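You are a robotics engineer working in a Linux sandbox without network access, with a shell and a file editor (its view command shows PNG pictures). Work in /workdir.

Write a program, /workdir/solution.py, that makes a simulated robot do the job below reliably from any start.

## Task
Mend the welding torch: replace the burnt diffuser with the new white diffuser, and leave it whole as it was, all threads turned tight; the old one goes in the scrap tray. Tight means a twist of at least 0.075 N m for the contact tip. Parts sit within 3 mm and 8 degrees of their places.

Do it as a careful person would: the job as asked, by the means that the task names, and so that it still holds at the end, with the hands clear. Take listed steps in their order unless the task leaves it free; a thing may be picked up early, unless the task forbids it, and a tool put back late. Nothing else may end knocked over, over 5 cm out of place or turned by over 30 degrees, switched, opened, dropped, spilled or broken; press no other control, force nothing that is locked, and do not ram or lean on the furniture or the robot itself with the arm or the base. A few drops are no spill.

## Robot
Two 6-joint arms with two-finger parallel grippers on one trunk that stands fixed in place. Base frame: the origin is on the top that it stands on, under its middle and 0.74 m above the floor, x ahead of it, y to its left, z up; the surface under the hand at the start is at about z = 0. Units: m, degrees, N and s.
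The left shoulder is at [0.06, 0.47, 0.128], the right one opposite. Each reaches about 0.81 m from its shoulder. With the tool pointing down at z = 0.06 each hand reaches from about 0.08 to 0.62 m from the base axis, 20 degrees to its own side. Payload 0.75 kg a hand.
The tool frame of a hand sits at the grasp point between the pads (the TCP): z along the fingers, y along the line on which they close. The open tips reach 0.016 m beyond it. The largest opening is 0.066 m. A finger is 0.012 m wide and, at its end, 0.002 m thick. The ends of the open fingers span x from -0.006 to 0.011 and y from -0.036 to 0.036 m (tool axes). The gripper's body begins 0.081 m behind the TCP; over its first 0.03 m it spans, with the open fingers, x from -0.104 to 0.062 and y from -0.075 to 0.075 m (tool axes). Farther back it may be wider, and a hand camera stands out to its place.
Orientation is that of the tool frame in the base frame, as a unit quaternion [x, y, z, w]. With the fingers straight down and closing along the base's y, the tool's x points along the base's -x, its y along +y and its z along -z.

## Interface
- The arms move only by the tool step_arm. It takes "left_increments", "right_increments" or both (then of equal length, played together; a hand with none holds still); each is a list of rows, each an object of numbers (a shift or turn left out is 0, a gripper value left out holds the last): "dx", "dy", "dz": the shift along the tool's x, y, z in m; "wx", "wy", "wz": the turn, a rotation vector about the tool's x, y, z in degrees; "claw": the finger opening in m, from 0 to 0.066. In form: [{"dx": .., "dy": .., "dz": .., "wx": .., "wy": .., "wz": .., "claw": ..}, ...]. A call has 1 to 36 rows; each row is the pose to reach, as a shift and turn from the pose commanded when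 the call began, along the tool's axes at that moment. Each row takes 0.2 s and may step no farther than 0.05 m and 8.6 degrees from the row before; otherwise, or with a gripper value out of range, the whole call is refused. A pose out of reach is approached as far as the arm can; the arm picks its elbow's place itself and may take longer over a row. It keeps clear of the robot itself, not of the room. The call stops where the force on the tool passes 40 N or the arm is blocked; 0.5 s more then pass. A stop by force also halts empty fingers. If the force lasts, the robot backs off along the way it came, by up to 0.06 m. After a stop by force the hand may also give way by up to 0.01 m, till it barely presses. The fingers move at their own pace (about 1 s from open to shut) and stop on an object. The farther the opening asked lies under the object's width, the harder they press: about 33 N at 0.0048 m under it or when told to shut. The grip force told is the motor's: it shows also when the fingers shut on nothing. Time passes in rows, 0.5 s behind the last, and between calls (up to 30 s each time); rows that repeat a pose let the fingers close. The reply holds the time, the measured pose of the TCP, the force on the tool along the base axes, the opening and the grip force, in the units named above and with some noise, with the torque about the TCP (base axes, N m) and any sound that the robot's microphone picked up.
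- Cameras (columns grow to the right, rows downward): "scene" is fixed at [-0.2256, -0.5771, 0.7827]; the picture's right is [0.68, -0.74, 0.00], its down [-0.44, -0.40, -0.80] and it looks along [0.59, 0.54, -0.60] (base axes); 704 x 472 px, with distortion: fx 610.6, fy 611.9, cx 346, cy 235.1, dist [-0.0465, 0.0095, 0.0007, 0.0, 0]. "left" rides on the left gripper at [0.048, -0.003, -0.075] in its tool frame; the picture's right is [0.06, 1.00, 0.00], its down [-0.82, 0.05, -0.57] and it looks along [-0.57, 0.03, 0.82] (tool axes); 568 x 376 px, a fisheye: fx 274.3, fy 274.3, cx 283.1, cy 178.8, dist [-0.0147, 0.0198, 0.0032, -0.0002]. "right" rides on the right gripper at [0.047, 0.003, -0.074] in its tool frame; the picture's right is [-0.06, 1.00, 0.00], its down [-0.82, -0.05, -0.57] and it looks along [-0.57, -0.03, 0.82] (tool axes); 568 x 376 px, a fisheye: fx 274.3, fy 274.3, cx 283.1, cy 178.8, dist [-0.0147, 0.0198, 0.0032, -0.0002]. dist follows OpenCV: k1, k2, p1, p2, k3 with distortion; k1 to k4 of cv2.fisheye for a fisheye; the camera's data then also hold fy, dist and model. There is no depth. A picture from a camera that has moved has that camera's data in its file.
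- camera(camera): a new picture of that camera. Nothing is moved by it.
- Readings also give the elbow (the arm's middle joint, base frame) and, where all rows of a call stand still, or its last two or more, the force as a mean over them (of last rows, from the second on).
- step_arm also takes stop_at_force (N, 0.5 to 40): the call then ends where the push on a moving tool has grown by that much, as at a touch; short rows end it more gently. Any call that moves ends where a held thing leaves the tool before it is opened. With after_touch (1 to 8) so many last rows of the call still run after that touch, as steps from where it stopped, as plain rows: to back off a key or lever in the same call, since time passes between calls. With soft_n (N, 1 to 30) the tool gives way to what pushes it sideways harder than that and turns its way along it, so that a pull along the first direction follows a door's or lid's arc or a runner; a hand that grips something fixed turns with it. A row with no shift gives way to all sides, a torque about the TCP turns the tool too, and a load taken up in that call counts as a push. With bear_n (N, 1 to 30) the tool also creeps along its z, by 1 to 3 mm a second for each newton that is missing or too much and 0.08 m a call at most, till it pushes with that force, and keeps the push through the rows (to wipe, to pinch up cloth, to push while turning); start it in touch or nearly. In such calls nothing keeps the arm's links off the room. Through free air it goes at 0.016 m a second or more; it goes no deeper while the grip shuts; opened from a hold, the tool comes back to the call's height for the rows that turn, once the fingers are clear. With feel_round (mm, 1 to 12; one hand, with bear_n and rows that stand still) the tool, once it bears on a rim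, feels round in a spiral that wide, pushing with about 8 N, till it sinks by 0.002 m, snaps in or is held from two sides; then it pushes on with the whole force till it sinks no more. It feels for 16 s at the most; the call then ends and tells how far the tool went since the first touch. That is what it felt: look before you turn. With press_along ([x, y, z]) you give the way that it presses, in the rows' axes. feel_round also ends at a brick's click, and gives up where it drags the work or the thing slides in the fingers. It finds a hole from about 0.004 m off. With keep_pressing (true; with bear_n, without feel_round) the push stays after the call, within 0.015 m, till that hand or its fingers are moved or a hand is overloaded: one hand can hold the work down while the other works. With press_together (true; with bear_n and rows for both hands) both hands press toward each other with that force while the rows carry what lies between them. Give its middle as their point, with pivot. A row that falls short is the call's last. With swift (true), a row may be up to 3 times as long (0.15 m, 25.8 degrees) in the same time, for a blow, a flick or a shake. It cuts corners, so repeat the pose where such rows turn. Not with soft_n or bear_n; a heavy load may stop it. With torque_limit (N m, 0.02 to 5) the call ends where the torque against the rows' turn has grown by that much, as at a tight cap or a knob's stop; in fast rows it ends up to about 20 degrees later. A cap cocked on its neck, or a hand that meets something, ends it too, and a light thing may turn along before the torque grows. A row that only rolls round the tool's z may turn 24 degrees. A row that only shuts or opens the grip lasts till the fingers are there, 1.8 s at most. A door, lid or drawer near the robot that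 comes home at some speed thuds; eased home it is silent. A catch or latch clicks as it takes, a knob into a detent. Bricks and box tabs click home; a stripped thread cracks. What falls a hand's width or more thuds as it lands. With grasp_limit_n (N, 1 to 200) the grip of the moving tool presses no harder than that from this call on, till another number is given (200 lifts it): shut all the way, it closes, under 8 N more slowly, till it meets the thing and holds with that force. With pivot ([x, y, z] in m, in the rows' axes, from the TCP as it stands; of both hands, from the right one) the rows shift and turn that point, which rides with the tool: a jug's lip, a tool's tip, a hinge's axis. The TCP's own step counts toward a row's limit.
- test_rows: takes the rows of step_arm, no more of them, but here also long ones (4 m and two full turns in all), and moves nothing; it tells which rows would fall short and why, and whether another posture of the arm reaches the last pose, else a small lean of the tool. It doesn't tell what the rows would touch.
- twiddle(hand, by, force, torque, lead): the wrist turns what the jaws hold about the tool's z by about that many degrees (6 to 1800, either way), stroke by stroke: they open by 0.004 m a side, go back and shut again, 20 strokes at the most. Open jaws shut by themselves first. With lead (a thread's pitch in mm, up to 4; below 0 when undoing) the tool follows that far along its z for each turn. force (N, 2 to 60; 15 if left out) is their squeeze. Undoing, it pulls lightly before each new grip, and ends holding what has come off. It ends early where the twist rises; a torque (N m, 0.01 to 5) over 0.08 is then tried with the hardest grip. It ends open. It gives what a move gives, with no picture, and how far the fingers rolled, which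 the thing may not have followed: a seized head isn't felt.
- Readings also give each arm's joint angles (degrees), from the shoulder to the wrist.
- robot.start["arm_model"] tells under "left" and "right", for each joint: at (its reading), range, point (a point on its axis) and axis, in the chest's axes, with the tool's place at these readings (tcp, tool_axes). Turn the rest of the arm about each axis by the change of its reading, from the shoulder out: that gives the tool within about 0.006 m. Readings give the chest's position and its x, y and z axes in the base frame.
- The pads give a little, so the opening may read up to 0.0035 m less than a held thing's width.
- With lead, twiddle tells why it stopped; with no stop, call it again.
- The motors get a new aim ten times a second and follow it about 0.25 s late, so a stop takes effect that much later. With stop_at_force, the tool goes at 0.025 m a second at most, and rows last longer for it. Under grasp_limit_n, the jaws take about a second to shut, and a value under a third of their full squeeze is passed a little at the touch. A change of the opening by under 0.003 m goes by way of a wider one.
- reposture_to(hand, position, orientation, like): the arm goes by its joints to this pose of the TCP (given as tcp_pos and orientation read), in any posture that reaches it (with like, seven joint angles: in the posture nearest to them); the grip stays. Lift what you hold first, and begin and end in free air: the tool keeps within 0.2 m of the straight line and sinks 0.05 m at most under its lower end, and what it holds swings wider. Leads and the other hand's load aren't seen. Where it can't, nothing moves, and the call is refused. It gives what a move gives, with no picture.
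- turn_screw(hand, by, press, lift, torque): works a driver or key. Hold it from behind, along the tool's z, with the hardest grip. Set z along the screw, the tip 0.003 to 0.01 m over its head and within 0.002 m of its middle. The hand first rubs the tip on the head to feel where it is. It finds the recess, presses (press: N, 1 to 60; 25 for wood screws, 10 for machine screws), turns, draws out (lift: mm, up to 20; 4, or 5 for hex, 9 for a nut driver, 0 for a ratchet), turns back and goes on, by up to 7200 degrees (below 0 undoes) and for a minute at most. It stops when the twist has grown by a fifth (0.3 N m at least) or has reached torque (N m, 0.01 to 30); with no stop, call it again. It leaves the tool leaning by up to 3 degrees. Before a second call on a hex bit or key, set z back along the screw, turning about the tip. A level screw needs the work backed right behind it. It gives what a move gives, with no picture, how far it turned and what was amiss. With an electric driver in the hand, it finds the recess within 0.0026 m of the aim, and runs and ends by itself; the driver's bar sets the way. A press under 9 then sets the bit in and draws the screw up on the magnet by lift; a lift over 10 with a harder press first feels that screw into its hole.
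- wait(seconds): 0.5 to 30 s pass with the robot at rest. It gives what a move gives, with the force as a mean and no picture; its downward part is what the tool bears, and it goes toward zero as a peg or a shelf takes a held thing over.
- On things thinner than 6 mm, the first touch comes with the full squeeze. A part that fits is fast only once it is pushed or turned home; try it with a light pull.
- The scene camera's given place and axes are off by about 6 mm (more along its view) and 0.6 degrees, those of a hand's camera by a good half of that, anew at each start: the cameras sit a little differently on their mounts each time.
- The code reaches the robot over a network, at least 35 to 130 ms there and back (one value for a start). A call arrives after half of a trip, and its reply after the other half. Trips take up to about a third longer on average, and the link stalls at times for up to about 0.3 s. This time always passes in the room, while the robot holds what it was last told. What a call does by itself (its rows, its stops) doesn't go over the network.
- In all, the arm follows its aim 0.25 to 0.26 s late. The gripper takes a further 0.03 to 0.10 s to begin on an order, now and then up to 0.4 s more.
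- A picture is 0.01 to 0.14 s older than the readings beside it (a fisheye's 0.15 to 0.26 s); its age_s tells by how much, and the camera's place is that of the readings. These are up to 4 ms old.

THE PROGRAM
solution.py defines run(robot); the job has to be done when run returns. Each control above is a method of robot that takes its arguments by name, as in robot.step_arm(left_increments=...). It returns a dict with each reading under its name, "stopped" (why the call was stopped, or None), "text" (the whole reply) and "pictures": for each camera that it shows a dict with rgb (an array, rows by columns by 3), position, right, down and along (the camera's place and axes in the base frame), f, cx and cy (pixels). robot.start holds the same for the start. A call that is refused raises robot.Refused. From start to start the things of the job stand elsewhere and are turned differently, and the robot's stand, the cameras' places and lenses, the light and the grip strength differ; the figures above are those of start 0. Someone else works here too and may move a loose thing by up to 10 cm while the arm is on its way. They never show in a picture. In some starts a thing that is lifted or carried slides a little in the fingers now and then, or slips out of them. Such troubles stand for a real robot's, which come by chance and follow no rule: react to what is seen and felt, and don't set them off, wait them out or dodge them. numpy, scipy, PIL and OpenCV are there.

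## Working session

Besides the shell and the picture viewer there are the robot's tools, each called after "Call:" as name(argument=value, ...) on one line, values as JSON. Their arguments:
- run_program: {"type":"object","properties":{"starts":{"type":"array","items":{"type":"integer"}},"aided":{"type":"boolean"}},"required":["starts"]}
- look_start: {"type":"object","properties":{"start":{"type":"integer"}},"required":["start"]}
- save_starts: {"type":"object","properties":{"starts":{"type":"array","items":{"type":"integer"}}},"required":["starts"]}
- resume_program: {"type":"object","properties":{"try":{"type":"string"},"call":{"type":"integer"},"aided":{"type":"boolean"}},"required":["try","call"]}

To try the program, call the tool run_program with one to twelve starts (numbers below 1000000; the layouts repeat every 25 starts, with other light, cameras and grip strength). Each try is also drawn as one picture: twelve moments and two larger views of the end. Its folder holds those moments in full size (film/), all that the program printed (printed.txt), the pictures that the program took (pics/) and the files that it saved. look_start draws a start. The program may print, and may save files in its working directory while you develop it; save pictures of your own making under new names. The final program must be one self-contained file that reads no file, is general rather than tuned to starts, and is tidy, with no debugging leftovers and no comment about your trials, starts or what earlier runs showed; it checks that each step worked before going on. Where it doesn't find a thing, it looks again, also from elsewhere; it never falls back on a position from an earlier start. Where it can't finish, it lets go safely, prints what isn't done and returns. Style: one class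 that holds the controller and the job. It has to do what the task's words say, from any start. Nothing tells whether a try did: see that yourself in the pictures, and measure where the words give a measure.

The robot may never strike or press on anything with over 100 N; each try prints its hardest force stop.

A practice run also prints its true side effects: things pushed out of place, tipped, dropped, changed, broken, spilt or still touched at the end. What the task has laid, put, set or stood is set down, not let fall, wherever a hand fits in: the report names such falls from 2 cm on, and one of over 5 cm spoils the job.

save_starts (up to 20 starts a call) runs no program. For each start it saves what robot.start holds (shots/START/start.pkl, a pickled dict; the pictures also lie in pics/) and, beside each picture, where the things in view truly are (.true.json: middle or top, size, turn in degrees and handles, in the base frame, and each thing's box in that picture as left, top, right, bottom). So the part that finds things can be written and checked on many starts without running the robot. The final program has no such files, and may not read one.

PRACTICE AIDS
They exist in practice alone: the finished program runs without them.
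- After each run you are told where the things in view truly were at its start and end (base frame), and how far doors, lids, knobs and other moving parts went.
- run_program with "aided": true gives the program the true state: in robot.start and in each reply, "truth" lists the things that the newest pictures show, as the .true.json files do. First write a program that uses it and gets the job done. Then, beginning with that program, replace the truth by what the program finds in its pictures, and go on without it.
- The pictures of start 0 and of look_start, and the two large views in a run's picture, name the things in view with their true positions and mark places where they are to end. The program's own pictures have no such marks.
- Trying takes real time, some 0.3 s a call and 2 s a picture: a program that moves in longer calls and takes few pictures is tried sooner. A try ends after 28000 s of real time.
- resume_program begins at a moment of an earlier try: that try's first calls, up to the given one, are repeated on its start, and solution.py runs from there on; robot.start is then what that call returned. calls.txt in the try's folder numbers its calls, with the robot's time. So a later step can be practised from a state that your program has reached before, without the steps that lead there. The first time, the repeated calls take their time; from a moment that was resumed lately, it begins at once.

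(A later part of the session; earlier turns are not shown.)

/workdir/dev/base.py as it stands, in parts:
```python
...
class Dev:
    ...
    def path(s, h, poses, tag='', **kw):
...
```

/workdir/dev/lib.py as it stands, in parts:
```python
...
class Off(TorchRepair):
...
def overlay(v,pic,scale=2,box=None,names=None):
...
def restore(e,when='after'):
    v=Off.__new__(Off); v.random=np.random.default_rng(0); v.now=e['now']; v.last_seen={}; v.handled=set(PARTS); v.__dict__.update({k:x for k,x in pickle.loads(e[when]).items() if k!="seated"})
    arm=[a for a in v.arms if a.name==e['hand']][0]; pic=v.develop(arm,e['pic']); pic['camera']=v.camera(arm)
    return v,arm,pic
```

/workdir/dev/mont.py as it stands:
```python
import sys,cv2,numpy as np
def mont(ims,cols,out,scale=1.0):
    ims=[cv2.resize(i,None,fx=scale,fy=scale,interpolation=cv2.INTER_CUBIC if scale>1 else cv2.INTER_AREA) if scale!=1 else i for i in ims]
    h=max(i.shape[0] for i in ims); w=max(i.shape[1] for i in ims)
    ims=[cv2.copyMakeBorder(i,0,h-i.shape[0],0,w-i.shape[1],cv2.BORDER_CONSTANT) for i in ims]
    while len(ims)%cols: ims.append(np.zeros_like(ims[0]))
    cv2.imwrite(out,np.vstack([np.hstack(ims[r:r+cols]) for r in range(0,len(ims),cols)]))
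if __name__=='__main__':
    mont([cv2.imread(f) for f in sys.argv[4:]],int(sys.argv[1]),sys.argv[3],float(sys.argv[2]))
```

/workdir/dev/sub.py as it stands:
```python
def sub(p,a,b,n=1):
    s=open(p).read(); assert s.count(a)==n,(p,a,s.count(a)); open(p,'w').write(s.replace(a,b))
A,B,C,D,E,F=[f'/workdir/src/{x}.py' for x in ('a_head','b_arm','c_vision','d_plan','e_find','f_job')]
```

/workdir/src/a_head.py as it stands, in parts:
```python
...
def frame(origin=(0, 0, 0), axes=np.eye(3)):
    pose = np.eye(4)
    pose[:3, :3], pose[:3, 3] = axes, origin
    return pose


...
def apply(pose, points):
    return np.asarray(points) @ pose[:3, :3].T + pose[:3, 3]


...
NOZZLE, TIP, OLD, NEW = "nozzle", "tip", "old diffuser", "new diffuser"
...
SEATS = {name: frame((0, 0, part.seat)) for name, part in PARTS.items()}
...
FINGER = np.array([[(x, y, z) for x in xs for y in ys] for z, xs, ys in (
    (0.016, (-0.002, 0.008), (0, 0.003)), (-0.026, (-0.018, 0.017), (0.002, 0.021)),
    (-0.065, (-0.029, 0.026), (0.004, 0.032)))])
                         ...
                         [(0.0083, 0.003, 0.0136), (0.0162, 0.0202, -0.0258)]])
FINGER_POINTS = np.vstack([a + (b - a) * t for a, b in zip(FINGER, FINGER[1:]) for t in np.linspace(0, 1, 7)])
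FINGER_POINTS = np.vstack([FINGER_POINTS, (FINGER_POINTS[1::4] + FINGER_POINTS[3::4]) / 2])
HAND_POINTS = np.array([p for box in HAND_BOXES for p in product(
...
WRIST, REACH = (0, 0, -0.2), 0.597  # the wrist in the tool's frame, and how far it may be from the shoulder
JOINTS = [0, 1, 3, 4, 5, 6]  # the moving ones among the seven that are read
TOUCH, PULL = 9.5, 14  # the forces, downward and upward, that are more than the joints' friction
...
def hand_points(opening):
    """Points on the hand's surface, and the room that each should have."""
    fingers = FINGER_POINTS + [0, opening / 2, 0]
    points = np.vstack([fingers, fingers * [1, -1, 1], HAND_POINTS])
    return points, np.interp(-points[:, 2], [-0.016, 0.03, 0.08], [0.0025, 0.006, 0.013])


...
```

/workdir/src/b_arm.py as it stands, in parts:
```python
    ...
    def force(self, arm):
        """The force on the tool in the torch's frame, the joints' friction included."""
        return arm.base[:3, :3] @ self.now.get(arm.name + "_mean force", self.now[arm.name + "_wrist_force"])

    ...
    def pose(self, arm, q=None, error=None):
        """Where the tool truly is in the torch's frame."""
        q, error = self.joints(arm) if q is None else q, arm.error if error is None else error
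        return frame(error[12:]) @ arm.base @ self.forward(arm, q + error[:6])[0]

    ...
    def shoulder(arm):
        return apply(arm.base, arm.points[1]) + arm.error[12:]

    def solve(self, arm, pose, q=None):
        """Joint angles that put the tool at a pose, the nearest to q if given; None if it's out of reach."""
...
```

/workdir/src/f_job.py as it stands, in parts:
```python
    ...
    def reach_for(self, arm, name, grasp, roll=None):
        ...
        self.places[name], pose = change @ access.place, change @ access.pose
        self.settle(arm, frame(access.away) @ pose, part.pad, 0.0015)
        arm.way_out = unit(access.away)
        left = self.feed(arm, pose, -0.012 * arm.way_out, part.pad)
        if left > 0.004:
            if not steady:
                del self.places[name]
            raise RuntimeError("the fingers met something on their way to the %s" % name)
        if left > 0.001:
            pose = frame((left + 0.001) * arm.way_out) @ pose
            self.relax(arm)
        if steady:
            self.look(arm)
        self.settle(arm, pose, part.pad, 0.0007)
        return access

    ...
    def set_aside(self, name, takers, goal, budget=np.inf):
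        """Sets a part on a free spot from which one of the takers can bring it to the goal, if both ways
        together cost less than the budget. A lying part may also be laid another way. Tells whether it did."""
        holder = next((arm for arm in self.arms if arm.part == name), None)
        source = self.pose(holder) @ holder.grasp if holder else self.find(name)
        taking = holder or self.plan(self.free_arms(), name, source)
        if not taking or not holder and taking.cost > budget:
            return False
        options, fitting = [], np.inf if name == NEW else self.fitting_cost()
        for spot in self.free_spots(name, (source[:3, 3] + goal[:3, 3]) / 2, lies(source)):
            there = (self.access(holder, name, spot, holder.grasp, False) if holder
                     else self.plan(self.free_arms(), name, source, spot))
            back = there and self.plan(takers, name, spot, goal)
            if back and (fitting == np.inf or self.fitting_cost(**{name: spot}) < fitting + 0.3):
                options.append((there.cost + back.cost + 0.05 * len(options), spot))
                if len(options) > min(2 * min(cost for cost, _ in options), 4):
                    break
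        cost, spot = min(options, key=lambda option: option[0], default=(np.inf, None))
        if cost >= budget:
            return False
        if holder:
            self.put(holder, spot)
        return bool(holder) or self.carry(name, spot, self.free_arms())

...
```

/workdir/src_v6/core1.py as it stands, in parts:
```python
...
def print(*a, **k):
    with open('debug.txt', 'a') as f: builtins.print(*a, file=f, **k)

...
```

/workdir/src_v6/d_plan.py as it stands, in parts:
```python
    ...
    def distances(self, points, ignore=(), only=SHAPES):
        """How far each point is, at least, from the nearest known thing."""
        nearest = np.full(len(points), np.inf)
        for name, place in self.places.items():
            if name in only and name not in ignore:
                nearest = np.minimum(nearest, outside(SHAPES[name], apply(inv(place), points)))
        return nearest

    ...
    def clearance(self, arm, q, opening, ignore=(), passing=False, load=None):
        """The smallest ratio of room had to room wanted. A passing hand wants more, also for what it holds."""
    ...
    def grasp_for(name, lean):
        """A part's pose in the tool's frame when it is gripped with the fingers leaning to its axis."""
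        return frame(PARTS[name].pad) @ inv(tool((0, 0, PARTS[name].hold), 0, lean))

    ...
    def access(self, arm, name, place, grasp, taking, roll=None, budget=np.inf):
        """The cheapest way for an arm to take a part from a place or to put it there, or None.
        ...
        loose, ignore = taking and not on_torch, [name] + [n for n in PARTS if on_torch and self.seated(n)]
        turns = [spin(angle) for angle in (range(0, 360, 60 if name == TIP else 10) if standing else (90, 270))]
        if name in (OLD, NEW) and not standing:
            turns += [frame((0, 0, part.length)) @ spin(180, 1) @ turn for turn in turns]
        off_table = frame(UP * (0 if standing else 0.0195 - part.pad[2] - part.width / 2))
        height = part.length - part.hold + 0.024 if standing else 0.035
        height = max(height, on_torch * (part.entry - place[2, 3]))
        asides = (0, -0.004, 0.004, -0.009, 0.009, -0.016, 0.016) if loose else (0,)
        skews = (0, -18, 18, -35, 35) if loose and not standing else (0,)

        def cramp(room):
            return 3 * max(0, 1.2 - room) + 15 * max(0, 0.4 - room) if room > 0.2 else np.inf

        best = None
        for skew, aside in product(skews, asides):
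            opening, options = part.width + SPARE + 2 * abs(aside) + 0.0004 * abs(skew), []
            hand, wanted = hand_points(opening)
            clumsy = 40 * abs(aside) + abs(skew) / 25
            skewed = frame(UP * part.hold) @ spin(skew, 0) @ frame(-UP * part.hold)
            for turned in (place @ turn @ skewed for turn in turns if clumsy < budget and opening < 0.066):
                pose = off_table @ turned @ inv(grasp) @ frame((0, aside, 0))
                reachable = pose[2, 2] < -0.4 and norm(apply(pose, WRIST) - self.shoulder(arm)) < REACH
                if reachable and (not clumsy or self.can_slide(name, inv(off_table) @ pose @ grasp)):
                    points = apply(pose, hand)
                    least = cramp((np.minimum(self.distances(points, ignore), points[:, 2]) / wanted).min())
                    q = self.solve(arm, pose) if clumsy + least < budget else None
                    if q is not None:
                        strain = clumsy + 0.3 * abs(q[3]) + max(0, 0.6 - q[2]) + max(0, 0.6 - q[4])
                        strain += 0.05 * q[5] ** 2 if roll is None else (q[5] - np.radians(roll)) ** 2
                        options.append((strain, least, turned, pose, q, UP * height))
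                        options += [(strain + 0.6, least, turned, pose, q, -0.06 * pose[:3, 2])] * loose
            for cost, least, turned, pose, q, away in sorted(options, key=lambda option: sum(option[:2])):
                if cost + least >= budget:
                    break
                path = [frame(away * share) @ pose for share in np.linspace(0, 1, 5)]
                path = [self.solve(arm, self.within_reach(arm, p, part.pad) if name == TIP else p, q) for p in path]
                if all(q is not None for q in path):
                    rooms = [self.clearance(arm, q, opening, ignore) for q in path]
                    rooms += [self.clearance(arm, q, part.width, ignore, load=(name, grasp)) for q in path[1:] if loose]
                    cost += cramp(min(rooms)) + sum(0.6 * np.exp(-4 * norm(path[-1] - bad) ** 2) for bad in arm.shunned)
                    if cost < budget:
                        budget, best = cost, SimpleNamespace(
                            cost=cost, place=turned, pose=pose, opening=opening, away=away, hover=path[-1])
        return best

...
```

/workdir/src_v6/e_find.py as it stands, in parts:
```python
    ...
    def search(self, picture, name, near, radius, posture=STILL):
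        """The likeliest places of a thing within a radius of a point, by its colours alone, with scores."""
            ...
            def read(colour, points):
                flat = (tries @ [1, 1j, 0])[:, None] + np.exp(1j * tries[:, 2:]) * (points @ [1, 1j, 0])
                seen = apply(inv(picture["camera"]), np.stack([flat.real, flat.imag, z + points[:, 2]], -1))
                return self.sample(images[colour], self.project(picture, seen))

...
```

```bash
cd /workdir && cat > dev/t21.py <<'EOF'
from lib import *
for run,i in (('044_start122',9),('040_start72',6),('041_start97',6),('044_start122',11)):
    log=pickle.load(open(f'/workdir/runs/{run}/log.pkl','rb'))
    v,arm,pic=restore(log[i]); v.quiet=True
    for a in v.arms: a.shunned=[]
    print(run,'survey place',(v.places[NEW][:3,3]*1e3).round(1))
    for tag,place in (('survey',v.places[NEW]),('true',frame((-.0953,.1554,0)))):
        v.places[NEW]=place
        for lean in (0,15,-15,25,-25,33):
            a=v.access(arm,NEW,place,v.grasp_for(NEW,lean),True)
            if a:
                q=v.solve(arm,a.pose)
                hand,w=hand_points(a.opening); p=apply(a.pose,hand)
                print('  ',tag,lean,'cost %.2f'%a.cost,'open',round(a.opening,3),'room %.2f'%v.clearance(arm,q,a.opening,[NEW]),'closed %.2f'%v.clearance(arm,q,.02,[NEW]),'mm %.1f'%(v.distances(p,[NEW]).min()*1e3),(a.pose[:3,3]*1e3).round(1),a.away.round(3))
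EOF
cd dev && python3 t21.py
```

```text
044_start122 survey place [-94.8 156.5  -1.5]
   survey 0 cost 4.52 open 0.065 room 0.32 closed 0.96 mm 1.0 [-94.2 140.4  21. ] [0.    0.    0.034]
   survey 15 cost 3.55 open 0.065 room 0.51 closed 0.02 mm 1.3 [-93.6 140.6  21.3] [-0.015 -0.001  0.058]
   survey -15 cost 2.89 open 0.065 room 0.48 closed 0.68 mm 1.5 [-92.2 140.2  20.2] [0.    0.    0.034]
   survey 25 cost 4.38 open 0.065 room 0.40 closed 0.01 mm 1.2 [-95.  140.4  21.1] [-0.025 -0.002  0.054]
   survey -25 cost 6.33 open 0.065 room 0.29 closed -0.72 mm 1.0 [-98.6 140.1  19.4] [-0.025 -0.002  0.054]
   true 0 cost 2.75 open 0.033 room 1.10 closed 1.10 mm 3.3 [-93.3 155.4  22.5] [-0.   -0.    0.06]
   true 15 cost 1.97 open 0.065 room 1.03 closed 1.03 mm 3.3 [-95.4 139.4  22.7] [-0.016 -0.     0.058]
   true -15 cost 2.61 open 0.065 room 0.82 closed 0.82 mm 2.1 [-99.3 139.4  21.7] [-0.016  0.     0.058]
   true 25 cost 7.53 open 0.065 room 0.27 closed 0.27 mm 3.0 [-96.9 139.4  22.6] [-0.025 -0.     0.054]
040_start72 survey place [-95.8 155.6  -0.6]
   survey 0 cost 5.40 open 0.033 room 0.29 closed 0.29 mm 3.8 [-93.8 155.6  21.9] [0.    0.    0.034]
   survey 15 cost 5.76 open 0.033 room 0.94 closed 0.94 mm 3.4 [-95.6 155.6  22.1] [0.    0.    0.034]
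   survey -15 cost 5.45 open 0.033 room 0.92 closed 0.92 mm 3.3 [-91.8 155.6  21.1] [0.    0.    0.034]
   survey 25 cost 5.82 open 0.033 room 0.43 closed 0.43 mm 1.5 [-94.2 155.6  22. ] [0.    0.    0.034]
   survey -25 cost 3.56 open 0.041 room 0.35 closed 0.39 mm 1.1 [-91.3 150.8  20.3] [0.    0.    0.034]
   true 0 cost 2.91 open 0.041 room 0.54 closed 0.54 mm 3.3 [-93.3 151.4  22.5] [-0.   -0.    0.06]
   true 15 cost 5.28 open 0.065 room 0.29 closed 0.29 mm 0.8 [-98.2 139.7  22.7] [0.    0.    0.034]
   true -15 cost 5.90 open 0.033 room 1.09 closed 1.09 mm 3.8 [-91.3 155.4  21.7] [ 0.016 -0.     0.058]
041_start97 survey place [-95.5 155.8  -1.4]
   survey 0 cost 4.71 open 0.065 room 0.93 closed 1.15 mm 2.8 [-93.9 139.7  21. ] [0.    0.    0.034]
   survey 15 cost 2.29 open 0.065 room 0.92 closed 0.97 mm 2.8 [-96.1 139.8  21.3] [-0.016  0.     0.058]
   survey -15 cost 3.12 open 0.065 room 0.66 closed 0.79 mm 1.7 [-99.9 139.9  20.3] [-0.016  0.     0.058]
   true 0 cost 2.75 open 0.033 room 1.10 closed 1.10 mm 3.3 [-93.3 155.4  22.5] [-0.   -0.    0.06]
   true 15 cost 1.96 open 0.065 room 1.03 closed 1.03 mm 3.3 [-95.4 139.4  22.7] [-0.016 -0.     0.058]
   true -15 cost 2.62 open 0.065 room 0.82 closed 0.82 mm 2.1 [-99.3 139.4  21.7] [-0.016  0.     0.058]
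   true 25 cost 7.59 open 0.065 room 0.27 closed 0.27 mm 3.0 [-96.9 139.4  22.6] [-0.025 -0.     0.054]
044_start122 survey place [-95.3 155.4  -0.3]
   survey 0 cost 4.25 open 0.033 room 0.64 closed 0.78 mm 2.0 [-93.4 155.5  22.2] [-0.   -0.    0.06]
   survey 15 cost 2.18 open 0.065 room 0.96 closed 0.44 mm 2.6 [-94.5 139.4  22.4] [-0.016 -0.001  0.058]
   survey -15 cost 2.45 open 0.065 room 0.87 closed 0.14 mm 2.5 [-98.3 139.2  21.4] [-0.016 -0.001  0.058]
   survey 25 cost 3.19 open 0.065 room 0.51 closed 0.51 mm 1.8 [-94.8 171.5  22.3] [0.    0.    0.034]
   survey -25 cost 2.66 open 0.051 room 0.47 closed 0.47 mm 1.7 [-91.2 145.9  20.6] [0.    0.    0.034]
   true 0 cost 2.75 open 0.033 room 1.10 closed 1.10 mm 3.3 [-93.3 155.4  22.5] [-0.   -0.    0.06]
   true 15 cost 2.01 open 0.065 room 1.02 closed 1.02 mm 3.3 [-95.4 139.4  22.7] [-0.016 -0.     0.058]
   true -15 cost 2.61 open 0.065 room 0.82 closed 0.82 mm 2.1 [-99.3 139.4  21.7] [-0.016  0.     0.058]
```

```bash
cd /workdir && awk '/MARK screw/{f=1} /wind/{f=0} f' runs/044_start84/debug.txt | grep -v "locate\|settle" | cut -c1-170 | head -120; for s in 94 144; do awk '/grip nozzle/{n++} n==1' runs/044_start$s/debug.txt | cut -c1-150 | head -18; done
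```

```text
[241 346s] MARK screw call 241 cpu 33
[241 346s] travel right 0 0 0.85 0.96 [  9. -33. 114.   1.  99.   9.]
[242 352s] travel left 0 0 0.85 1.0 [ 62.  39.  32.   0. 106. 124.]
[245 358s] refine left 185 193 17 23 [ 0.15 -0.11  0.03] [ 1.4 -0.8 -1.2]
[245 358s] LOOK 23 left True tcp [ -2.6  -0.9 223.5] err [ 0.3  0.  -0.2  0.2 -0.4 -2.4]
[248 361s]    feed [-10.    9.9  18.6] [ 0.1 -0.2] [4.96, -8.82, 4.53]
[249 362s]    feed [-10.   12.1   6.5] [ 0.6 -0.7] [5.57, -9.36, 4.37]
[250 364s]    feed [-6.5  8.7 -2.2] [ 0.  -0.9] [5.55, -9.7, 3.98]
[251 365s]    feed [-4.   4.8 12. ] [ 0.7 -0.3] [3.55, -6.59, 2.53]
[252 366s]    feed [-4.   4.5  7.5] [0.2 0.4] [4.45, -8.75, 3.45]
[253 367s]    feed [-4.   1.   6.5] [ 0.2 -0.1] [3.43, -7.43, 6.99]
[254 368s]    feed [-4.  -0.   6.5] [ 0.3 -0.1] [5.11, -9.75, 11.85]
[254 368s] rim -0.5
[255 369s]    feed [ 5.   7.8 -2.8] [-1.2 -0.9] [-3.65, 6.43, -4.07]
[257 370s] refine left 170 188 18 34 [-0.01  0.04 -0.02] [ 0.1  0.  -0. ]
[257 370s] LOOK 24 left True tcp [ -3.7   3.3 189.4] err [ 0.3  0.  -0.2  0.2 -0.5 -2.3]
[261 376s]    feed [-3.   2.8 12.4] [-0.3  0.4] [3.74, -8.59, 3.63]
[262 377s]    feed [-3.   3.2  9.2] [ 0.4 -0.4] [-0.83, 1.49, -1.28]
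[263 378s]    feed [-3.   0.   9.2] [ 0.4 -0.4] [0.19, -0.52, 2.52]
[264 379s]    feed [-3.   0.1  9.1] [ 0.4 -0.4] [4.22, -8.3, 12.37]
[265 380s]    feed [5.  3.7 2.3] [0.3 0.3] [-4.69, 8.71, -8.59]
[266 381s]    feed [ 2.3  3.7 -1.4] [-0.2  0.5] [-4.62, 7.87, -5.65]
[268 382s] refine left 173 187 21 33 [-0.05  0.03 -0.03] [-0.1 -0.2  0.2]
[268 382s] LOOK 25 left True tcp [  0.1  -0.7 187.9] err [ 0.3  0.  -0.2  0.2 -0.5 -2.3]
[271 386s]    feed [-3.   1.9 12.5] [-0.2 -0.5] [2.51, -4.96, 2.64]
[272 388s]    feed [-3.   3.8  8.7] [ 0.1 -0.3] [3.52, -6.55, 6.24]
[273 389s]    feed [-3.  -0.   8.7] [ 0.1 -0.3] [3.47, -6.32, 9.44]
[274 390s]    feed [-3.   0.1  8.6] [ 0.1 -0.3] [4.29, -7.84, 12.52]
[275 391s]    feed [5.  0.5 5.9] [-0.3  0.2] [-1.77, 3.5, -5.26]
[276 392s]    feed [ 5.   6.2 -0.3] [-0.3  0. ] [2.07, -4.15, -2.16]
[278 393s] refine left 180 191 23 34 [ 0.   -0.03 -0.01] [ 0.1 -0.1 -0. ]
[278 393s] LOOK 26 left True tcp [ -0.1  -0.  187.2] err [ 0.3  0.  -0.2  0.2 -0.5 -2.3]
[286 403s]    feed [-3.   3.  13.5] [-0.5  0.6] [4.38, -7.34, 3.81]
[287 404s]    feed [-3.   4.3  9.1] [0.6 1.2] [4.81, -8.64, 3.08]
[288 406s]    feed [-3.  -0.   9.1] [0.7 1.3] [5.86, -12.57, 10.37]
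[289 407s]    feed [5.  2.8 3.1] [-0.1 -0.4] [-4.82, 6.79, -9.1]
[290 408s]    feed [3.1 0.9 2.2] [ 0.6 -0.2] [-2.04, 3.61, -4.23]
[291 409s]    feed [ 2.2  2.7 -0.5] [0.2 0.3] [-3.66, 6.37, -5.5]
[293 410s] refine left 179 191 23 34 [-0.02  0.01 -0.01] [ 0.   0.  -0.1]
[293 410s] LOOK 27 left True tcp [  0.4   1.2 187.3] err [ 0.3  0.  -0.2  0.2 -0.5 -2.3]
[297 415s]    feed [-3.   0.5 13.6] [-0.3 -0.2] [-0.03, 0.01, -0.51]
[298 416s]    feed [-3.   2.4 11.2] [-0.5 -0.2] [4.73, -7.2, 5.18]
[299 418s]    feed [-3.   2.4  8.8] [-0.4 -1. ] [5.26, -8.57, 10.06]
[300 419s]    feed [-3.   0.   8.8] [-0.4 -1.1] [4.39, -7.35, 8.71]
[301 420s]    feed [-3.   0.1  8.7] [-0.3 -0.8] [4.97, -7.13, 12.61]
[302 421s]    feed [5.  2.  4.4] [-0.1 -0.6] [-6.52, 13.44, -7.02]
[303 422s]    feed [ 4.4  6.1 -1.7] [1.1 0.1] [-6.35, 11.41, -5.38]
[305 423s] refine left 175 186 25 34 [ 0.01 -0.03 -0.03] [-0.2  0.   0. ]
[305 423s] LOOK 28 left True tcp [ -1.5  -1.7 188.2] err [ 0.3  0.  -0.2  0.1 -0.5 -2.3]
[307 426s]    feed [-3.   3.6  9.3] [-1.   0.9] [-5.08, 9.83, -4.28]
[308 427s]    feed [-3.   0.3  9.1] [-1.2  1.3] [10.33, -18.2, 5.49]
[309 428s]    feed [-3.  0.  9.] [-1.2  1.3] [9.4, -15.94, 9.97]
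[310 430s]    feed [5.  1.3 4.8] [-1.1  0.8] [-3.57, 7.37, -7.42]
[311 431s]    feed [ 4.8  7.9 -3.1] [ 2.1 -1.5] [-7.26, 13.16, -5.96]
[313 432s] refine left 177 188 24 34 [-0.01  0.02  0.02] [ 0.2 -0.2 -0. ]
[313 432s] LOOK 29 left True tcp [ -3.2   1.8 189.6] err [ 0.3  0.  -0.2  0.2 -0.5 -2.3]
[321 442s]    feed [-3.   3.6  9.1] [ 2.  -0.5] [4.33, -8.9, 7.21]
[322 443s]    feed [-3.   0.   9.1] [ 2.  -0.4] [4.17, -9.4, 10.94]
[323 444s]    feed [5. 0. 6.] [ 1.4 -0.3] [-0.59, -1.6, -3.93]
[324 445s]    feed [ 5.   7.4 -1.4] [-0.4  0.5] [-3.93, 6.47, -5.09]
[326 446s] refine left 174 189 22 36 [-0.03  0.03  0.  ] [-0.  -0.   0.2]
[326 446s] LOOK 30 left True tcp [  1.5  -1.5 188.1] err [ 0.2  0.1 -0.2  0.1 -0.5 -2.3]
[334 456s]    feed [-3.   3.6 12.8] [-0.6  1. ] [1.86, -2.41, 0.09]
[335 457s]    feed [-3.  -0.1 12.9] [ 0.4 -0.7] [2.78, -4.79, 3.7]
[336 458s]    feed [-3.   0.2 12.7] [ 0.1 -0.5] [4.59, -8.05, 9.03]
[337 459s]    feed [-3.  -0.  12.7] [ 0.1 -0.3] [5.59, -9.8, 11.05]
[338 460s]    feed [ 2.4  5.  -2.6] [ 0.1 -0.3] [-4.41, 8.44, -5.34]
[340 461s] refine left 180 192 22 34 [ 0.01 -0.03 -0.01] [-0.   0.  -0.2]
[340 461s] LOOK 31 left True tcp [  1.8   2.7 189.3] err [ 0.2  0.1 -0.2  0.1 -0.5 -2.4]
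[343 466s]    feed [-3.  -0.  12.8] [0.1 0.2] [6.01, -11.33, 10.81]
[344 467s]    feed [2.3 1.1 1.2] [ 0.7 -0.5] [-6.99, 12.78, -6.1]
[345 468s]    feed [1.2 1.1 0.1] [-0.7  1. ] [-7.16, 12.64, -5.9]
[345 468s] trouble the tip doesn't go on
[348 471s]    feed [12.   7.1 37.9] [ 0.2 -0.2] [-2.59, 5.5, -5.29]
[349 472s]    feed [12.  10.9 27. ] [-0.1 -0.2] [0.37, -0.79, -1.58]
[350 473s]    feed [12.  11.7 15.2] [-0.4 -1.2] [8.04, -14.62, 5.08]
[351 474s]    feed [12.  11.7  3.6] [ 0.4 -0.5] [4.89, -9.6, 2.33]
[352 476s]    feed [ 3.6  5.2 -1.7] [-0.2  0.4] [6.5, -11.91, 4.08]
[355 478s] MARK screw call 355 cpu 39
[355 478s] travel left 0 0 0.85 1.0 [ 61.  39.  32.   0. 106. 124.]
[358 480s] refine left 182 195 14 25 [-0.   -0.02  0.04] [ 0.3 -0.1 -0. ]
[358 480s] LOOK 32 left True tcp [ -0.5   0.5 222. ] err [ 0.3  0.1 -0.2  0.1 -0.4 -2.4]
[360 483s]    feed [-10.   10.5  20.1] [ 0.6 -0. ] [4.47, -8.56, 4.31]
[361 484s]    feed [-10.   11.2   8.9] [-0.3 -0.6] [-6.12, 11.18, -5.39]
[362 485s]    feed [-8.9  9.4 -0.5] [ 0.3 -1.4] [-1.94, 2.84, 0.04]
[363 486s]    feed [-4.   5.6 12.9] [0.4 0.4] [3.59, -6.34, 2.94]
[364 488s]    feed [-4.   3.2  9.7] [ 0.8 -0.3] [8.0, -14.31, 4.93]
[365 489s]    feed [-4.   0.   9.7] [ 0.8 -0.4] [5.0, -9.83, 11.35]
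[365 489s] rim 2.7
[366 490s]    feed [5.  4.2 0.8] [-0.7 -1.6] [-6.75, 12.67, -6.27]
[368 491s] refine left 173 183 24 33 [-0.01  0.   -0.03] [-0.2  0.   0.1]
[368 491s] LOOK 33 left True tcp [ -3.2   3.8 188.4] err [ 0.3  0.1 -0.3  0.1 -0.4 -2.4]
[372 496s]    feed [-3.   3.8  9.9] [0.8 0.2] [4.86, -8.23, 3.43]
[373 497s]    feed [-3.   1.5  8.4] [ 0.4 -0.3] [1.78, -3.36, 1.28]
[374 498s]    feed [-3.   2.2  6.2] [0.8 0.3] [4.84, -9.93, 9.25]
[375 500s]    feed [-3.   0.1  6.1] [0.6 0.4] [4.97, -10.42, 11.25]
[74 151s] grip nozzle 0.0263
[75 152s]    feed [ 10.    0.9 106.1] [1.3 2.1] [-1.16, -1.22, -15.16]
[76 154s]    feed [ 10.    0.3 105.8] [1.1 2.1] [-1.27, -1.25, -14.65]
[77 155s]    feed [ 10.    2.1 103.7] [1.3 2. ] [-0.38, -0.5, -14.67]
[78 156s]    feed [ 10.    0.3 103.4] [1.1 1.8] [8.16, 13.37, -7.36]
[79 157s]    feed [ 10.    0.1 103.3] [1.  1.7] [8.24, 14.43, -9.5]
[80 159s]    feed [ 10.    0.3 103. ] [0.4 1.1] [9.85, 17.94, -6.64]
[81 160s]    feed [ 10.  -0. 103.] [0.2 0.8] [13.05, 24.1, -4.64]
[82 161s]    feed [ 10.    0.3 102.7] [1.1 2.4] [11.32, 19.9, -17.33]
[83 161s]   TEXT step_arm stopped in row 3 (right hand): the arm was blocked; the commanded pose is now the measured one ['stopped in row 3 (right han
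[85 164s] trouble the right arm was stopped
[89 168s]    feed [12.   0.7 94.3] [0.4 0.7] [0.1, 0.12, -16.88]
[90 170s]    feed [12.   3.2 91.1] [-0.5  0.1] [-1.76, -2.57, -10.5]
[91 170s]   TEXT step_arm None ['heard: pop']
[91 171s]    feed [12.  18.8 72.3] [0.5 0.5] [0.56, 1.06, -5.32]
[92 172s]    feed [12.  12.2 60.1] [0.4 0.8] [-2.65, -4.41, -4.63]
[93 174s]    feed [12.  10.4 49.7] [0.6 0.9] [-2.98, -4.64, -4.88]
[94 175s]    feed [12.  12.3 37.4] [0.7 0. ] [-3.66, -5.38, -4.79]
[74 146s] grip nozzle 0.0262
[75 148s]    feed [ 10.    0.6 106.4] [1.2 2.1] [-2.19, -3.7, -13.29]
[76 149s]    feed [ 10.    0.9 105.5] [1.2 2. ] [-3.76, -7.02, -14.15]
[77 150s]    feed [ 10.    0.2 105.3] [1.2 2. ] [2.8, 5.33, -10.96]
[78 152s]    feed [ 10.    0.3 105. ] [0.9 1.5] [6.02, 10.45, -8.16]
[79 153s]    feed [ 10.    0.3 104.7] [0.5 0.9] [8.2, 14.91, -9.16]
[80 154s]    feed [ 10.    0.1 104.6] [0.3 0.6] [10.59, 18.53, -9.95]
[81 155s]    feed [ 10.    0.2 104.4] [0.3 0.6] [11.13, 19.93, -12.38]
[82 155s]   TEXT step_arm stopped in row 3 (right hand): the arm was blocked; the commanded pose is now the measured one ['stopped in row 3 (right han
[84 158s] trouble the right arm was stopped
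[88 162s]    feed [12.   0.8 94.2] [0.8 1.3] [0.85, 0.33, -16.51]
[89 164s]    feed [12.   6.4 87.8] [-0.4 -0.2] [-2.75, -4.45, -11.59]
[90 164s]   TEXT step_arm None ['heard: pop']
[90 165s]    feed [12.  18.8 69. ] [-0.3 -0. ] [0.25, 1.13, -6.68]
[91 166s]    feed [12.   8.8 60.2] [1.2 1.2] [-2.62, -4.48, -4.54]
[92 167s]    feed [12.  14.8 45.4] [0.5 0.3] [-4.12, -6.08, -4.94]
[93 168s]    feed [12.  10.2 35.2] [0.9 1.1] [-3.46, -6.02, -5.34]
[94 170s]    feed [12.  10.5 24.7] [-0.3  1.3] [-5.63, -10.43, -5.51]
```

```bash
cd /workdir && cat > dev/noz.py <<'EOF'
import glob,re,sys,pickle,numpy as np
rows=[]
for d in sorted(sum((glob.glob(f'runs/{r}_start*') for r in sys.argv[1:]),[])):
    L=open(d+'/debug.txt').read().split('\n')
    i=next((k for k,l in enumerate(L) if 'grip nozzle' in l),None)
    if i is None: continue
    carry=[l for l in L[:i] if 'carry nozzle' in l][-1].split('nozzle')[1].split()[:3]
    call=int(L[i][1:].split()[0]); mv=pickle.load(open(d+'/moves.pkl','rb'))
    m=[m for m in mv if m['call']<=call][-1]
    seq=[]
    for l in L[i+1:i+30]:
        if 'pop' in l or 'trouble' in l: seq.append('T' if 'trouble' in l else 'pop'); break
        f=re.search(r'feed \[([^\]]*)\] \[([^\]]*)\] \[([^\]]*)\]',l)
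        if f: seq.append('%.0f/%.0f'%(float(f[1].split()[1]),float(f[3].split(',')[2])))
    rows.append((np.degrees(m['q'][1]),d[5:],int(d.split('start')[1])%25,*carry,np.degrees(m['q']).round().astype(int).tolist(),' '.join(seq)))
for r in sorted(rows,key=lambda r:-r[0])[:32]: print(*r[1:])
print(len(rows))
EOF
python3 dev/noz.py 033 040 041 042 043 044; grep -h "carry nozzle" runs/04[0-4]_start*/debug.txt | grep "103\.\]" | awk '{print $5,$6}' | sort | uniq -c
```

```text
033_start19 19 right 33 0.75 [-60, 29, 68, 1, 51, 4] 1/-15 7/-12 0/-2 3/-3 pop
044_start144 19 right 33 0.73 [-60, 28, 70, 2, 49, 4] 1/-13 1/-14 0/-11 0/-8 0/-9 0/-10 0/-12 T
043_start19 19 right 33 0.75 [-60, 28, 70, 1, 49, 5] 1/-13 0/-12 3/-15 0/-6 0/-14 1/-16 1/-13 2/-12 T
044_start94 19 right 33 0.74 [-60, 28, 71, 1, 48, 5] 1/-15 0/-15 2/-15 0/-7 0/-10 0/-7 -0/-5 0/-17 T
041_start70 20 left 0 0.01 [59, 28, 64, 0, 88, -2] 4/-15 pop
043_start1 1 left 0 0.02 [58, 27, 65, 2, 88, -1] 5/-15 pop
042_start76 1 left 0 0.02 [59, 27, 66, 2, 87, -1] 5/-14 9/-7 pop
040_start51 1 left 0 0.02 [59, 27, 66, 1, 86, -1] 6/-12 pop
040_start59 9 left 15 0.26 [62, 26, 68, 0, 72, 5] 1/-9 10/-10 pop
043_start9 9 left 15 0.26 [62, 25, 69, -1, 71, 5] 3/-15 pop
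044_start84 9 right 15 0.26 [-62, 25, 69, -1, 70, 10] 2/-18 2/-15 5/-12 pop
040_start54 4 left 0 0.01 [51, 25, 69, -1, 87, 0] 8/-10 pop
041_start62 12 left 0 0.03 [49, 25, 69, 4, 88, -1] 6/-12 pop
041_start66 16 right 15 0.26 [-62, 25, 70, -1, 70, -1] 4/-16 pop
043_start12 12 left 0 0.03 [49, 25, 69, 3, 88, -1] 10/-9 pop
042_start79 4 left 0 0.01 [51, 25, 69, -1, 86, 0] 7/-12 pop
044_start87 12 left 0 0.03 [49, 25, 69, 3, 88, -1] 8/-10 pop
033_start24 24 left 15 0.26 [53, 24, 72, 2, 72, -11] 8/-12 pop
040_start49 24 left 15 0.27 [53, 23, 73, 1, 72, -9] 1/-12 10/-10 2/-8 pop
042_start74 24 left 15 0.26 [53, 23, 73, 2, 72, -11] 5/-15 9/-8 pop
044_start99 24 left 15 0.26 [53, 23, 74, 1, 71, -9] 2/-12 8/-9 pop
041_start69 19 left 15 0.26 [54, 23, 74, 0, 70, -6] 2/-17 10/-9 pop
044_start119 19 left 15 0.26 [54, 23, 74, 1, 69, -7] 4/-14 pop
044_start85 10 left 0 0.0 [64, 22, 73, 0, 86, -2] 6/-13 pop
041_start60 10 left 0 0.0 [63, 22, 73, 0, 86, -2] 7/-11 pop
042_start83 8 left 0 0.04 [63, 22, 74, 4, 85, 0] 8/-10 9/-6 pop
044_start108 8 left 0 0.04 [63, 22, 73, 4, 85, 0] 7/-10 pop
033_start28 3 left 15 0.26 [56, 22, 75, -2, 67, 5] 3/-14 10/-8 pop
042_start80 5 right 15 0.26 [-54, 21, 75, -1, 67, -4] 3/-16 1/-14 10/-12 pop
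040_start58 8 left 0 0.04 [63, 21, 74, 4, 85, 0] 9/-10 pop
042_start82 7 right 15 0.26 [-67, 21, 76, 1, 69, -8] 5/-14 pop
040_start53 3 left 15 0.26 [56, 21, 76, -2, 66, 6] 4/-15 6/-9 pop
64
     31 left 0
     10 left 15
     10 right 15
      3 right 33
```

```bash
cd /workdir && cat dev/cover.py | head -50; cat > /tmp/ed.py <<'EOF'
exec(open('/workdir/dev/sub.py').read())
sub(D, '''                    rooms = [self.clearance(arm, q, opening, ignore) for q in path]
''', '''                    rooms = [self.clearance(arm, q, opening, ignore) for q in path]
                    rooms += [self.clearance(arm, path[0], width, ignore)
                              for width in np.arange(part.width, opening, 0.008) if loose]
''')
sub(D, '''        skews = (0, -18, 18, -35, 35) if loose and not standing else (0,)
''', '''        skews = (0, -18, 18, -35, 35) if loose and not standing else (0,)
        weak = 40 * max(0, norm(self.shoulder(arm)[:2]) - PULL_REACH) if name == NOZZLE and taking and on_torch else 0
''')
sub(D, '''strain = clumsy + 0.3 * abs(q[3])''', '''strain = weak + clumsy + 0.3 * abs(q[3])''')
sub(A, '''JOINTS = [0''', '''PULL_REACH = 0.55  # farther out than this, an arm is hardly strong enough to pull the nozzle off
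JOINTS = [0''')
sub(F, '''        if left > 0.001:
            pose = frame((left + 0.001) * arm.way_out) @ pose
''', '''        if left > 0.001 or self.force(arm)[2] > TOUCH:
            pose = frame((left + 0.0025) * arm.way_out) @ pose
''')
EOF
python3 /tmp/ed.py; cat > dev/t22.py <<'EOF'
from lib import *
def load(run,tag):
    v=Off.__new__(Off); v.__dict__.update(pickle.load(open(f'/workdir/runs/{run}/state_{tag}.pkl','rb')))
    v.turner,v.helper=[v.arms[i] for i in v.roles]; return v
class Stop(Exception): pass
def pick(self,arm,name,grasp): raise Stop
Off.pick=pick
if __name__=='__main__':
  for run in sys.argv[1:]:
    v=load(run,'nozzle'); t=time.time()
    try: print(run,v.set_aside(NOZZLE,v.arms,SEATS[NOZZLE]))
    except Stop: print(run,round(time.time()-t))
EOF
cd dev && python3 t22.py 044_start94 044_start144 043_start19 044_start119; python3 t21.py | grep -v true
```

```text
import sys; sys.argv,args=sys.argv[:1],sys.argv[1:]
exec(open('/workdir/dev/mock.py').read().split("if __name__")[0])
for i in map(int,args):
    m=Mock(i); v=m.v; rng=np.random.default_rng(i); P0=v.places.pop(NEW); out=[]
    c0=apply(P0,UP*.012); n=0
    while n<8:
        a,r=rng.uniform(0,6.28),rng.uniform(.03,.1); c=c0+[r*np.cos(a),r*np.sin(a),0]
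        P=frame((c[0],c[1],0)); v.places.pop(NEW,None)
        if v.distances(np.array([[c[0],c[1],z] for z in (.001,.012,.024)])).min()<.0115: continue
        b=apply(inv(v.arms[0].base),P[:3,3])
        if norm(b[:2])<.07 or norm(b[:2]-[.06,.47])<.11: continue
        n+=1; v.places[NEW]=P; p=v.plan(v.arms,NEW,P)
        if not p or p.cost>4: out.append(f"{'NONE' if not p else round(p.cost,1)}@{(b[:2]*1e3).round()}/t{(c[:2]*1e3).round()}")
    print(i,*out,flush=True)
carry nozzle left 50 1.44 [  73. -181.    0.]
044_start94 10
carry nozzle left 15 0.26 [-198. -144.    0.]
044_start144 8
carry nozzle left 15 0.26 [-202. -134.    0.]
043_start19 8
carry nozzle left 15 0.26 [ 33. 112.   0.]
044_start119 2
044_start122 survey place [-94.8 156.5  -1.5]
   survey 0 cost 4.52 open 0.065 room 0.32 closed 0.96 mm 1.0 [-94.2 140.4  21. ] [0.    0.    0.034]
   survey 15 cost 4.88 open 0.065 room 0.31 closed 0.95 mm 0.9 [-96.4 140.6  21.3] [0.    0.    0.034]
   survey -15 cost 2.89 open 0.065 room 0.48 closed 0.68 mm 1.5 [-92.2 140.2  20.2] [0.    0.    0.034]
040_start72 survey place [-95.8 155.6  -0.6]
   survey 0 cost 5.40 open 0.033 room 0.29 closed 0.29 mm 3.8 [-93.8 155.6  21.9] [0.    0.    0.034]
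   survey 15 cost 5.76 open 0.033 room 0.94 closed 0.94 mm 3.4 [-95.6 155.6  22.1] [0.    0.    0.034]
   survey -15 cost 5.45 open 0.033 room 0.92 closed 0.92 mm 3.3 [-91.8 155.6  21.1] [0.    0.    0.034]
   survey 25 cost 5.82 open 0.033 room 0.43 closed 0.43 mm 1.5 [-94.2 155.6  22. ] [0.    0.    0.034]
   survey -25 cost 3.56 open 0.041 room 0.35 closed 0.39 mm 1.1 [-91.3 150.8  20.3] [0.    0.    0.034]
041_start97 survey place [-95.5 155.8  -1.4]
   survey 0 cost 4.71 open 0.065 room 0.93 closed 1.15 mm 2.8 [-93.9 139.7  21. ] [0.    0.    0.034]
   survey 15 cost 2.29 open 0.065 room 0.92 closed 0.97 mm 2.8 [-96.1 139.8  21.3] [-0.016  0.     0.058]
   survey -15 cost 3.12 open 0.065 room 0.66 closed 0.79 mm 1.7 [-99.9 139.9  20.3] [-0.016  0.     0.058]
044_start122 survey place [-95.3 155.4  -0.3]
   survey 0 cost 4.25 open 0.033 room 0.64 closed 0.78 mm 2.0 [-93.4 155.5  22.2] [-0.   -0.    0.06]
   survey 15 cost 3.02 open 0.065 room 0.54 closed 1.01 mm 1.6 [-96.2 171.4  22.4] [0.    0.    0.034]
   survey -15 cost 2.64 open 0.051 room 0.47 closed 0.99 mm 1.4 [-92.4 146.   21.4] [0.    0.    0.034]
   survey 25 cost 3.19 open 0.065 room 0.51 closed 0.51 mm 1.8 [-94.8 171.5  22.3] [0.    0.    0.034]
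   survey -25 cost 2.66 open 0.051 room 0.47 closed 0.47 mm 1.7 [-91.2 145.9  20.6] [0.    0.    0.034]
```

```bash
cd /workdir/dev && cat > t23.py <<'EOF'
from lib import *
rng=np.random.default_rng(0)
w=rng.dirichlet([.15]*8,60000); dense=np.vstack([w@np.vstack(FINGER[:2])])
for run,i,calls in (('044_start122',9,(39,40)),('040_start72',6,(31,32))):
    log=pickle.load(open(f'/workdir/runs/{run}/log.pkl','rb')); mv=pickle.load(open(f'/workdir/runs/{run}/moves.pkl','rb'))
    v,arm,pic=restore(log[i]); v.quiet=True
    for m in mv:
        if m['call'] in calls:
            P=v.pose(arm,m['q']); print(run,m['call'],(P[:3,3]*1e3).round(1),'x',P[:3,0].round(2),'y',P[:3,1].round(2),'w',m['w'])
            for op in (m['w'],m['w']-.008,m['w']-.015):
                out=[]
                for s in (1,-1):
                    loc=(dense+[0,op/2,0])*[1,s,1]; p=apply(P,loc); d=v.distances(p,[NEW]); k=d.argmin()
                    out.append('%.1f at %s tool %s'%(d[k]*1e3,(p[k]*1e3).round(),(loc[k]*1e3).round()))
                hand,_=hand_points(op); print('   open %.3f'%op,*out,'| sparse %.1f'%(v.distances(apply(P,hand),[NEW]).min()*1e3),sep=' ; ')
    if run=='044_start122': cv2.imwrite('/workdir/v/o122.png',overlay(v,pic))
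EOF
python3 t23.py
```

```text
044_start122 39 [-91.7 139.2  22.9] x [-0.96  0.08  0.26] y [0.08 1.   0.  ] w 0.0659
   open 0.066 ; 0.4 at [-86. 178.  14.] tool [-5. 39.  8.] ; 4.6 at [-90. 105.  16.] tool [ -6. -34.   5.] ; | sparse 1.0
   open 0.058 ; 0.5 at [-86. 173.  15.] tool [-5. 34.  7.] ; 3.6 at [-89. 108.  18.] tool [ -7. -31.   4.] ; | sparse 1.3
   open 0.051 ; 0.6 at [-86. 170.  15.] tool [-5. 31.  7.] ; 3.4 at [-89. 111.  17.] tool [ -7. -28.   4.] ; | sparse 1.6
044_start122 40 [-92.3 138.8  22.1] x [-0.96  0.08  0.26] y [0.08 1.   0.  ] w 0.0659
   open 0.066 ; 0.1 at [-85. 178.  14.] tool [-5. 40.  7.] ; 5.0 at [-90. 105.  16.] tool [ -6. -34.   5.] ; | sparse 1.5
   open 0.058 ; 0.4 at [-86. 173.  14.] tool [-6. 35.  7.] ; 3.5 at [-89. 108.  18.] tool [ -7. -30.   3.] ; | sparse 1.8
   open 0.051 ; 0.5 at [-86. 171.  14.] tool [-6. 32.  6.] ; 3.3 at [-89. 112.  17.] tool [ -7. -26.   3.] ; | sparse 2.1
040_start72 31 [-90.4 150.2  24.4] x [-0.89  0.15  0.42] y [ 0.17  0.99 -0.  ] w 0.0411
   open 0.041 ; 0.3 at [-86. 176.  14.] tool [-5. 27.  9.] ; 4.4 at [-90. 127.  18.] tool [ -7. -22.   4.] ; | sparse 0.3
   open 0.033 ; 0.7 at [-86. 172.  15.] tool [-5. 22.  9.] ; 4.1 at [-89. 131.  18.] tool [ -7. -19.   4.] ; | sparse 0.8
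   open 0.026 ; 1.0 at [-86. 168.  15.] tool [-5. 18.  8.] ; 3.7 at [-89. 136.  18.] tool [ -6. -14.   5.] ; | sparse 1.4
040_start72 32 [-90.4 150.   24.2] x [-0.9   0.15  0.42] y [0.16 0.99 0.  ] w 0.0415
   open 0.042 ; 0.2 at [-86. 176.  14.] tool [-5. 27.  9.] ; 4.1 at [-89. 128.  18.] tool [ -7. -21.   4.] ; | sparse 0.3
   open 0.034 ; 0.7 at [-86. 171.  15.] tool [-5. 22.  8.] ; 4.0 at [-89. 131.  18.] tool [ -7. -19.   4.] ; | sparse 1.0
   open 0.027 ; 0.8 at [-86. 169.  15.] tool [-5. 19.  8.] ; 3.6 at [-89. 136.  17.] tool [ -6. -14.   5.] ; | sparse 1.5
```

View /workdir/v/o122.png

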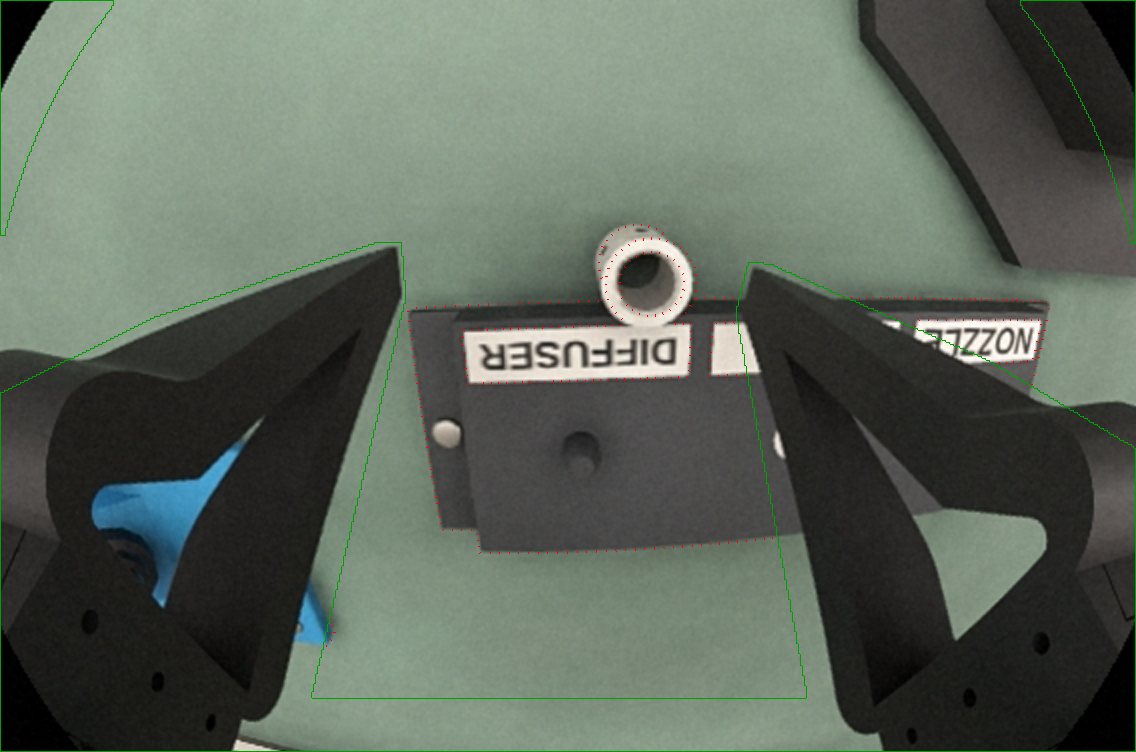

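```bash
cd /workdir && grep -n "FINGER_POINTS\|hand_points" src/[a-f]_*.py | cut -c1-150; cat > /tmp/ed.py <<'EOF'
exec(open('/workdir/dev/sub.py').read())
sub(A, '''FINGER_POINTS = np.vstack([a + (b - a) * t for a, b in zip(FINGER, FINGER[1:]) for t in np.linspace(0, 1, 7)])
''', '''FINGER_POINTS = np.vstack([*np.linspace(FINGER[0], FINGER[1], 18), *np.linspace(FINGER[1], FINGER[2], 7)])
''')
sub(F, "min(2 * min(cost for cost, _ in options), 4)", "min(2 * min(cost for cost, _ in options), 8)")
EOF
python3 /tmp/ed.py; cd dev && python3 t22.py 044_start94 044_start144 043_start19 044_start119; python3 t21.py | grep -v true
```

```text
src/a_head.py:179:FINGER_POINTS = np.vstack([a + (b - a) * t for a, b in zip(FINGER, FINGER[1:]) for t in np.linspace(0, 1, 7)])
src/a_head.py:180:FINGER_POINTS = np.vstack([FINGER_POINTS, (FINGER_POINTS[1::4] + FINGER_POINTS[3::4]) / 2])
src/a_head.py:205:def hand_points(opening):
src/a_head.py:207:    fingers = FINGER_POINTS + [0, opening / 2, 0]
src/d_plan.py:14:        hand, room = hand_points(opening)
src/d_plan.py:81:            hand, wanted = hand_points(opening)
carry nozzle left 50 1.44 [  73. -181.    0.]
044_start94 10
carry nozzle left 15 0.26 [-198. -144.    0.]
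044_start144 9
carry nozzle left 15 0.26 [-202. -134.    0.]
043_start19 9
carry nozzle left 15 0.26 [ 33. 112.   0.]
044_start119 2
044_start122 survey place [-94.8 156.5  -1.5]
   survey 0 cost 5.59 open 0.065 room 0.26 closed 0.53 mm 0.8 [-94.2 140.4  21. ] [0.    0.    0.034]
   survey 15 cost 5.29 open 0.065 room 0.29 closed 0.88 mm 0.9 [-96.4 140.6  21.3] [0.    0.    0.034]
040_start72 survey place [-95.8 155.6  -0.6]
   survey 0 cost 5.40 open 0.033 room 0.29 closed 0.29 mm 2.7 [-93.8 155.6  21.9] [0.    0.    0.034]
   survey 15 cost 5.76 open 0.033 room 0.54 closed 0.54 mm 1.9 [-95.6 155.6  22.1] [0.    0.    0.034]
   survey -15 cost 5.45 open 0.033 room 0.54 closed 0.54 mm 1.8 [-91.8 155.6  21.1] [0.    0.    0.034]
   survey 25 cost 6.06 open 0.033 room 0.22 closed 0.23 mm 0.8 [-94.2 155.6  22. ] [0.    0.    0.034]
   survey -25 cost 5.98 open 0.033 room 0.21 closed 0.21 mm 0.7 [-90.6 155.6  20.3] [0.    0.    0.034]
041_start97 survey place [-95.5 155.8  -1.4]
   survey 0 cost 4.71 open 0.065 room 0.52 closed 0.72 mm 1.7 [-93.9 139.7  21. ] [0.    0.    0.034]
   survey 15 cost 2.39 open 0.065 room 0.89 closed 0.95 mm 2.7 [-96.1 139.8  21.3] [-0.016  0.     0.058]
   survey -15 cost 3.12 open 0.065 room 0.66 closed 0.79 mm 1.7 [-99.9 139.9  20.3] [-0.016  0.     0.058]
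044_start122 survey place [-95.3 155.4  -0.3]
   survey 0 cost 4.25 open 0.033 room 0.58 closed 0.63 mm 1.8 [-93.4 155.5  22.2] [-0.   -0.    0.06]
   survey 15 cost 2.88 open 0.051 room 0.43 closed 0.61 mm 1.2 [-96.5 146.5  22.4] [0.    0.    0.034]
```

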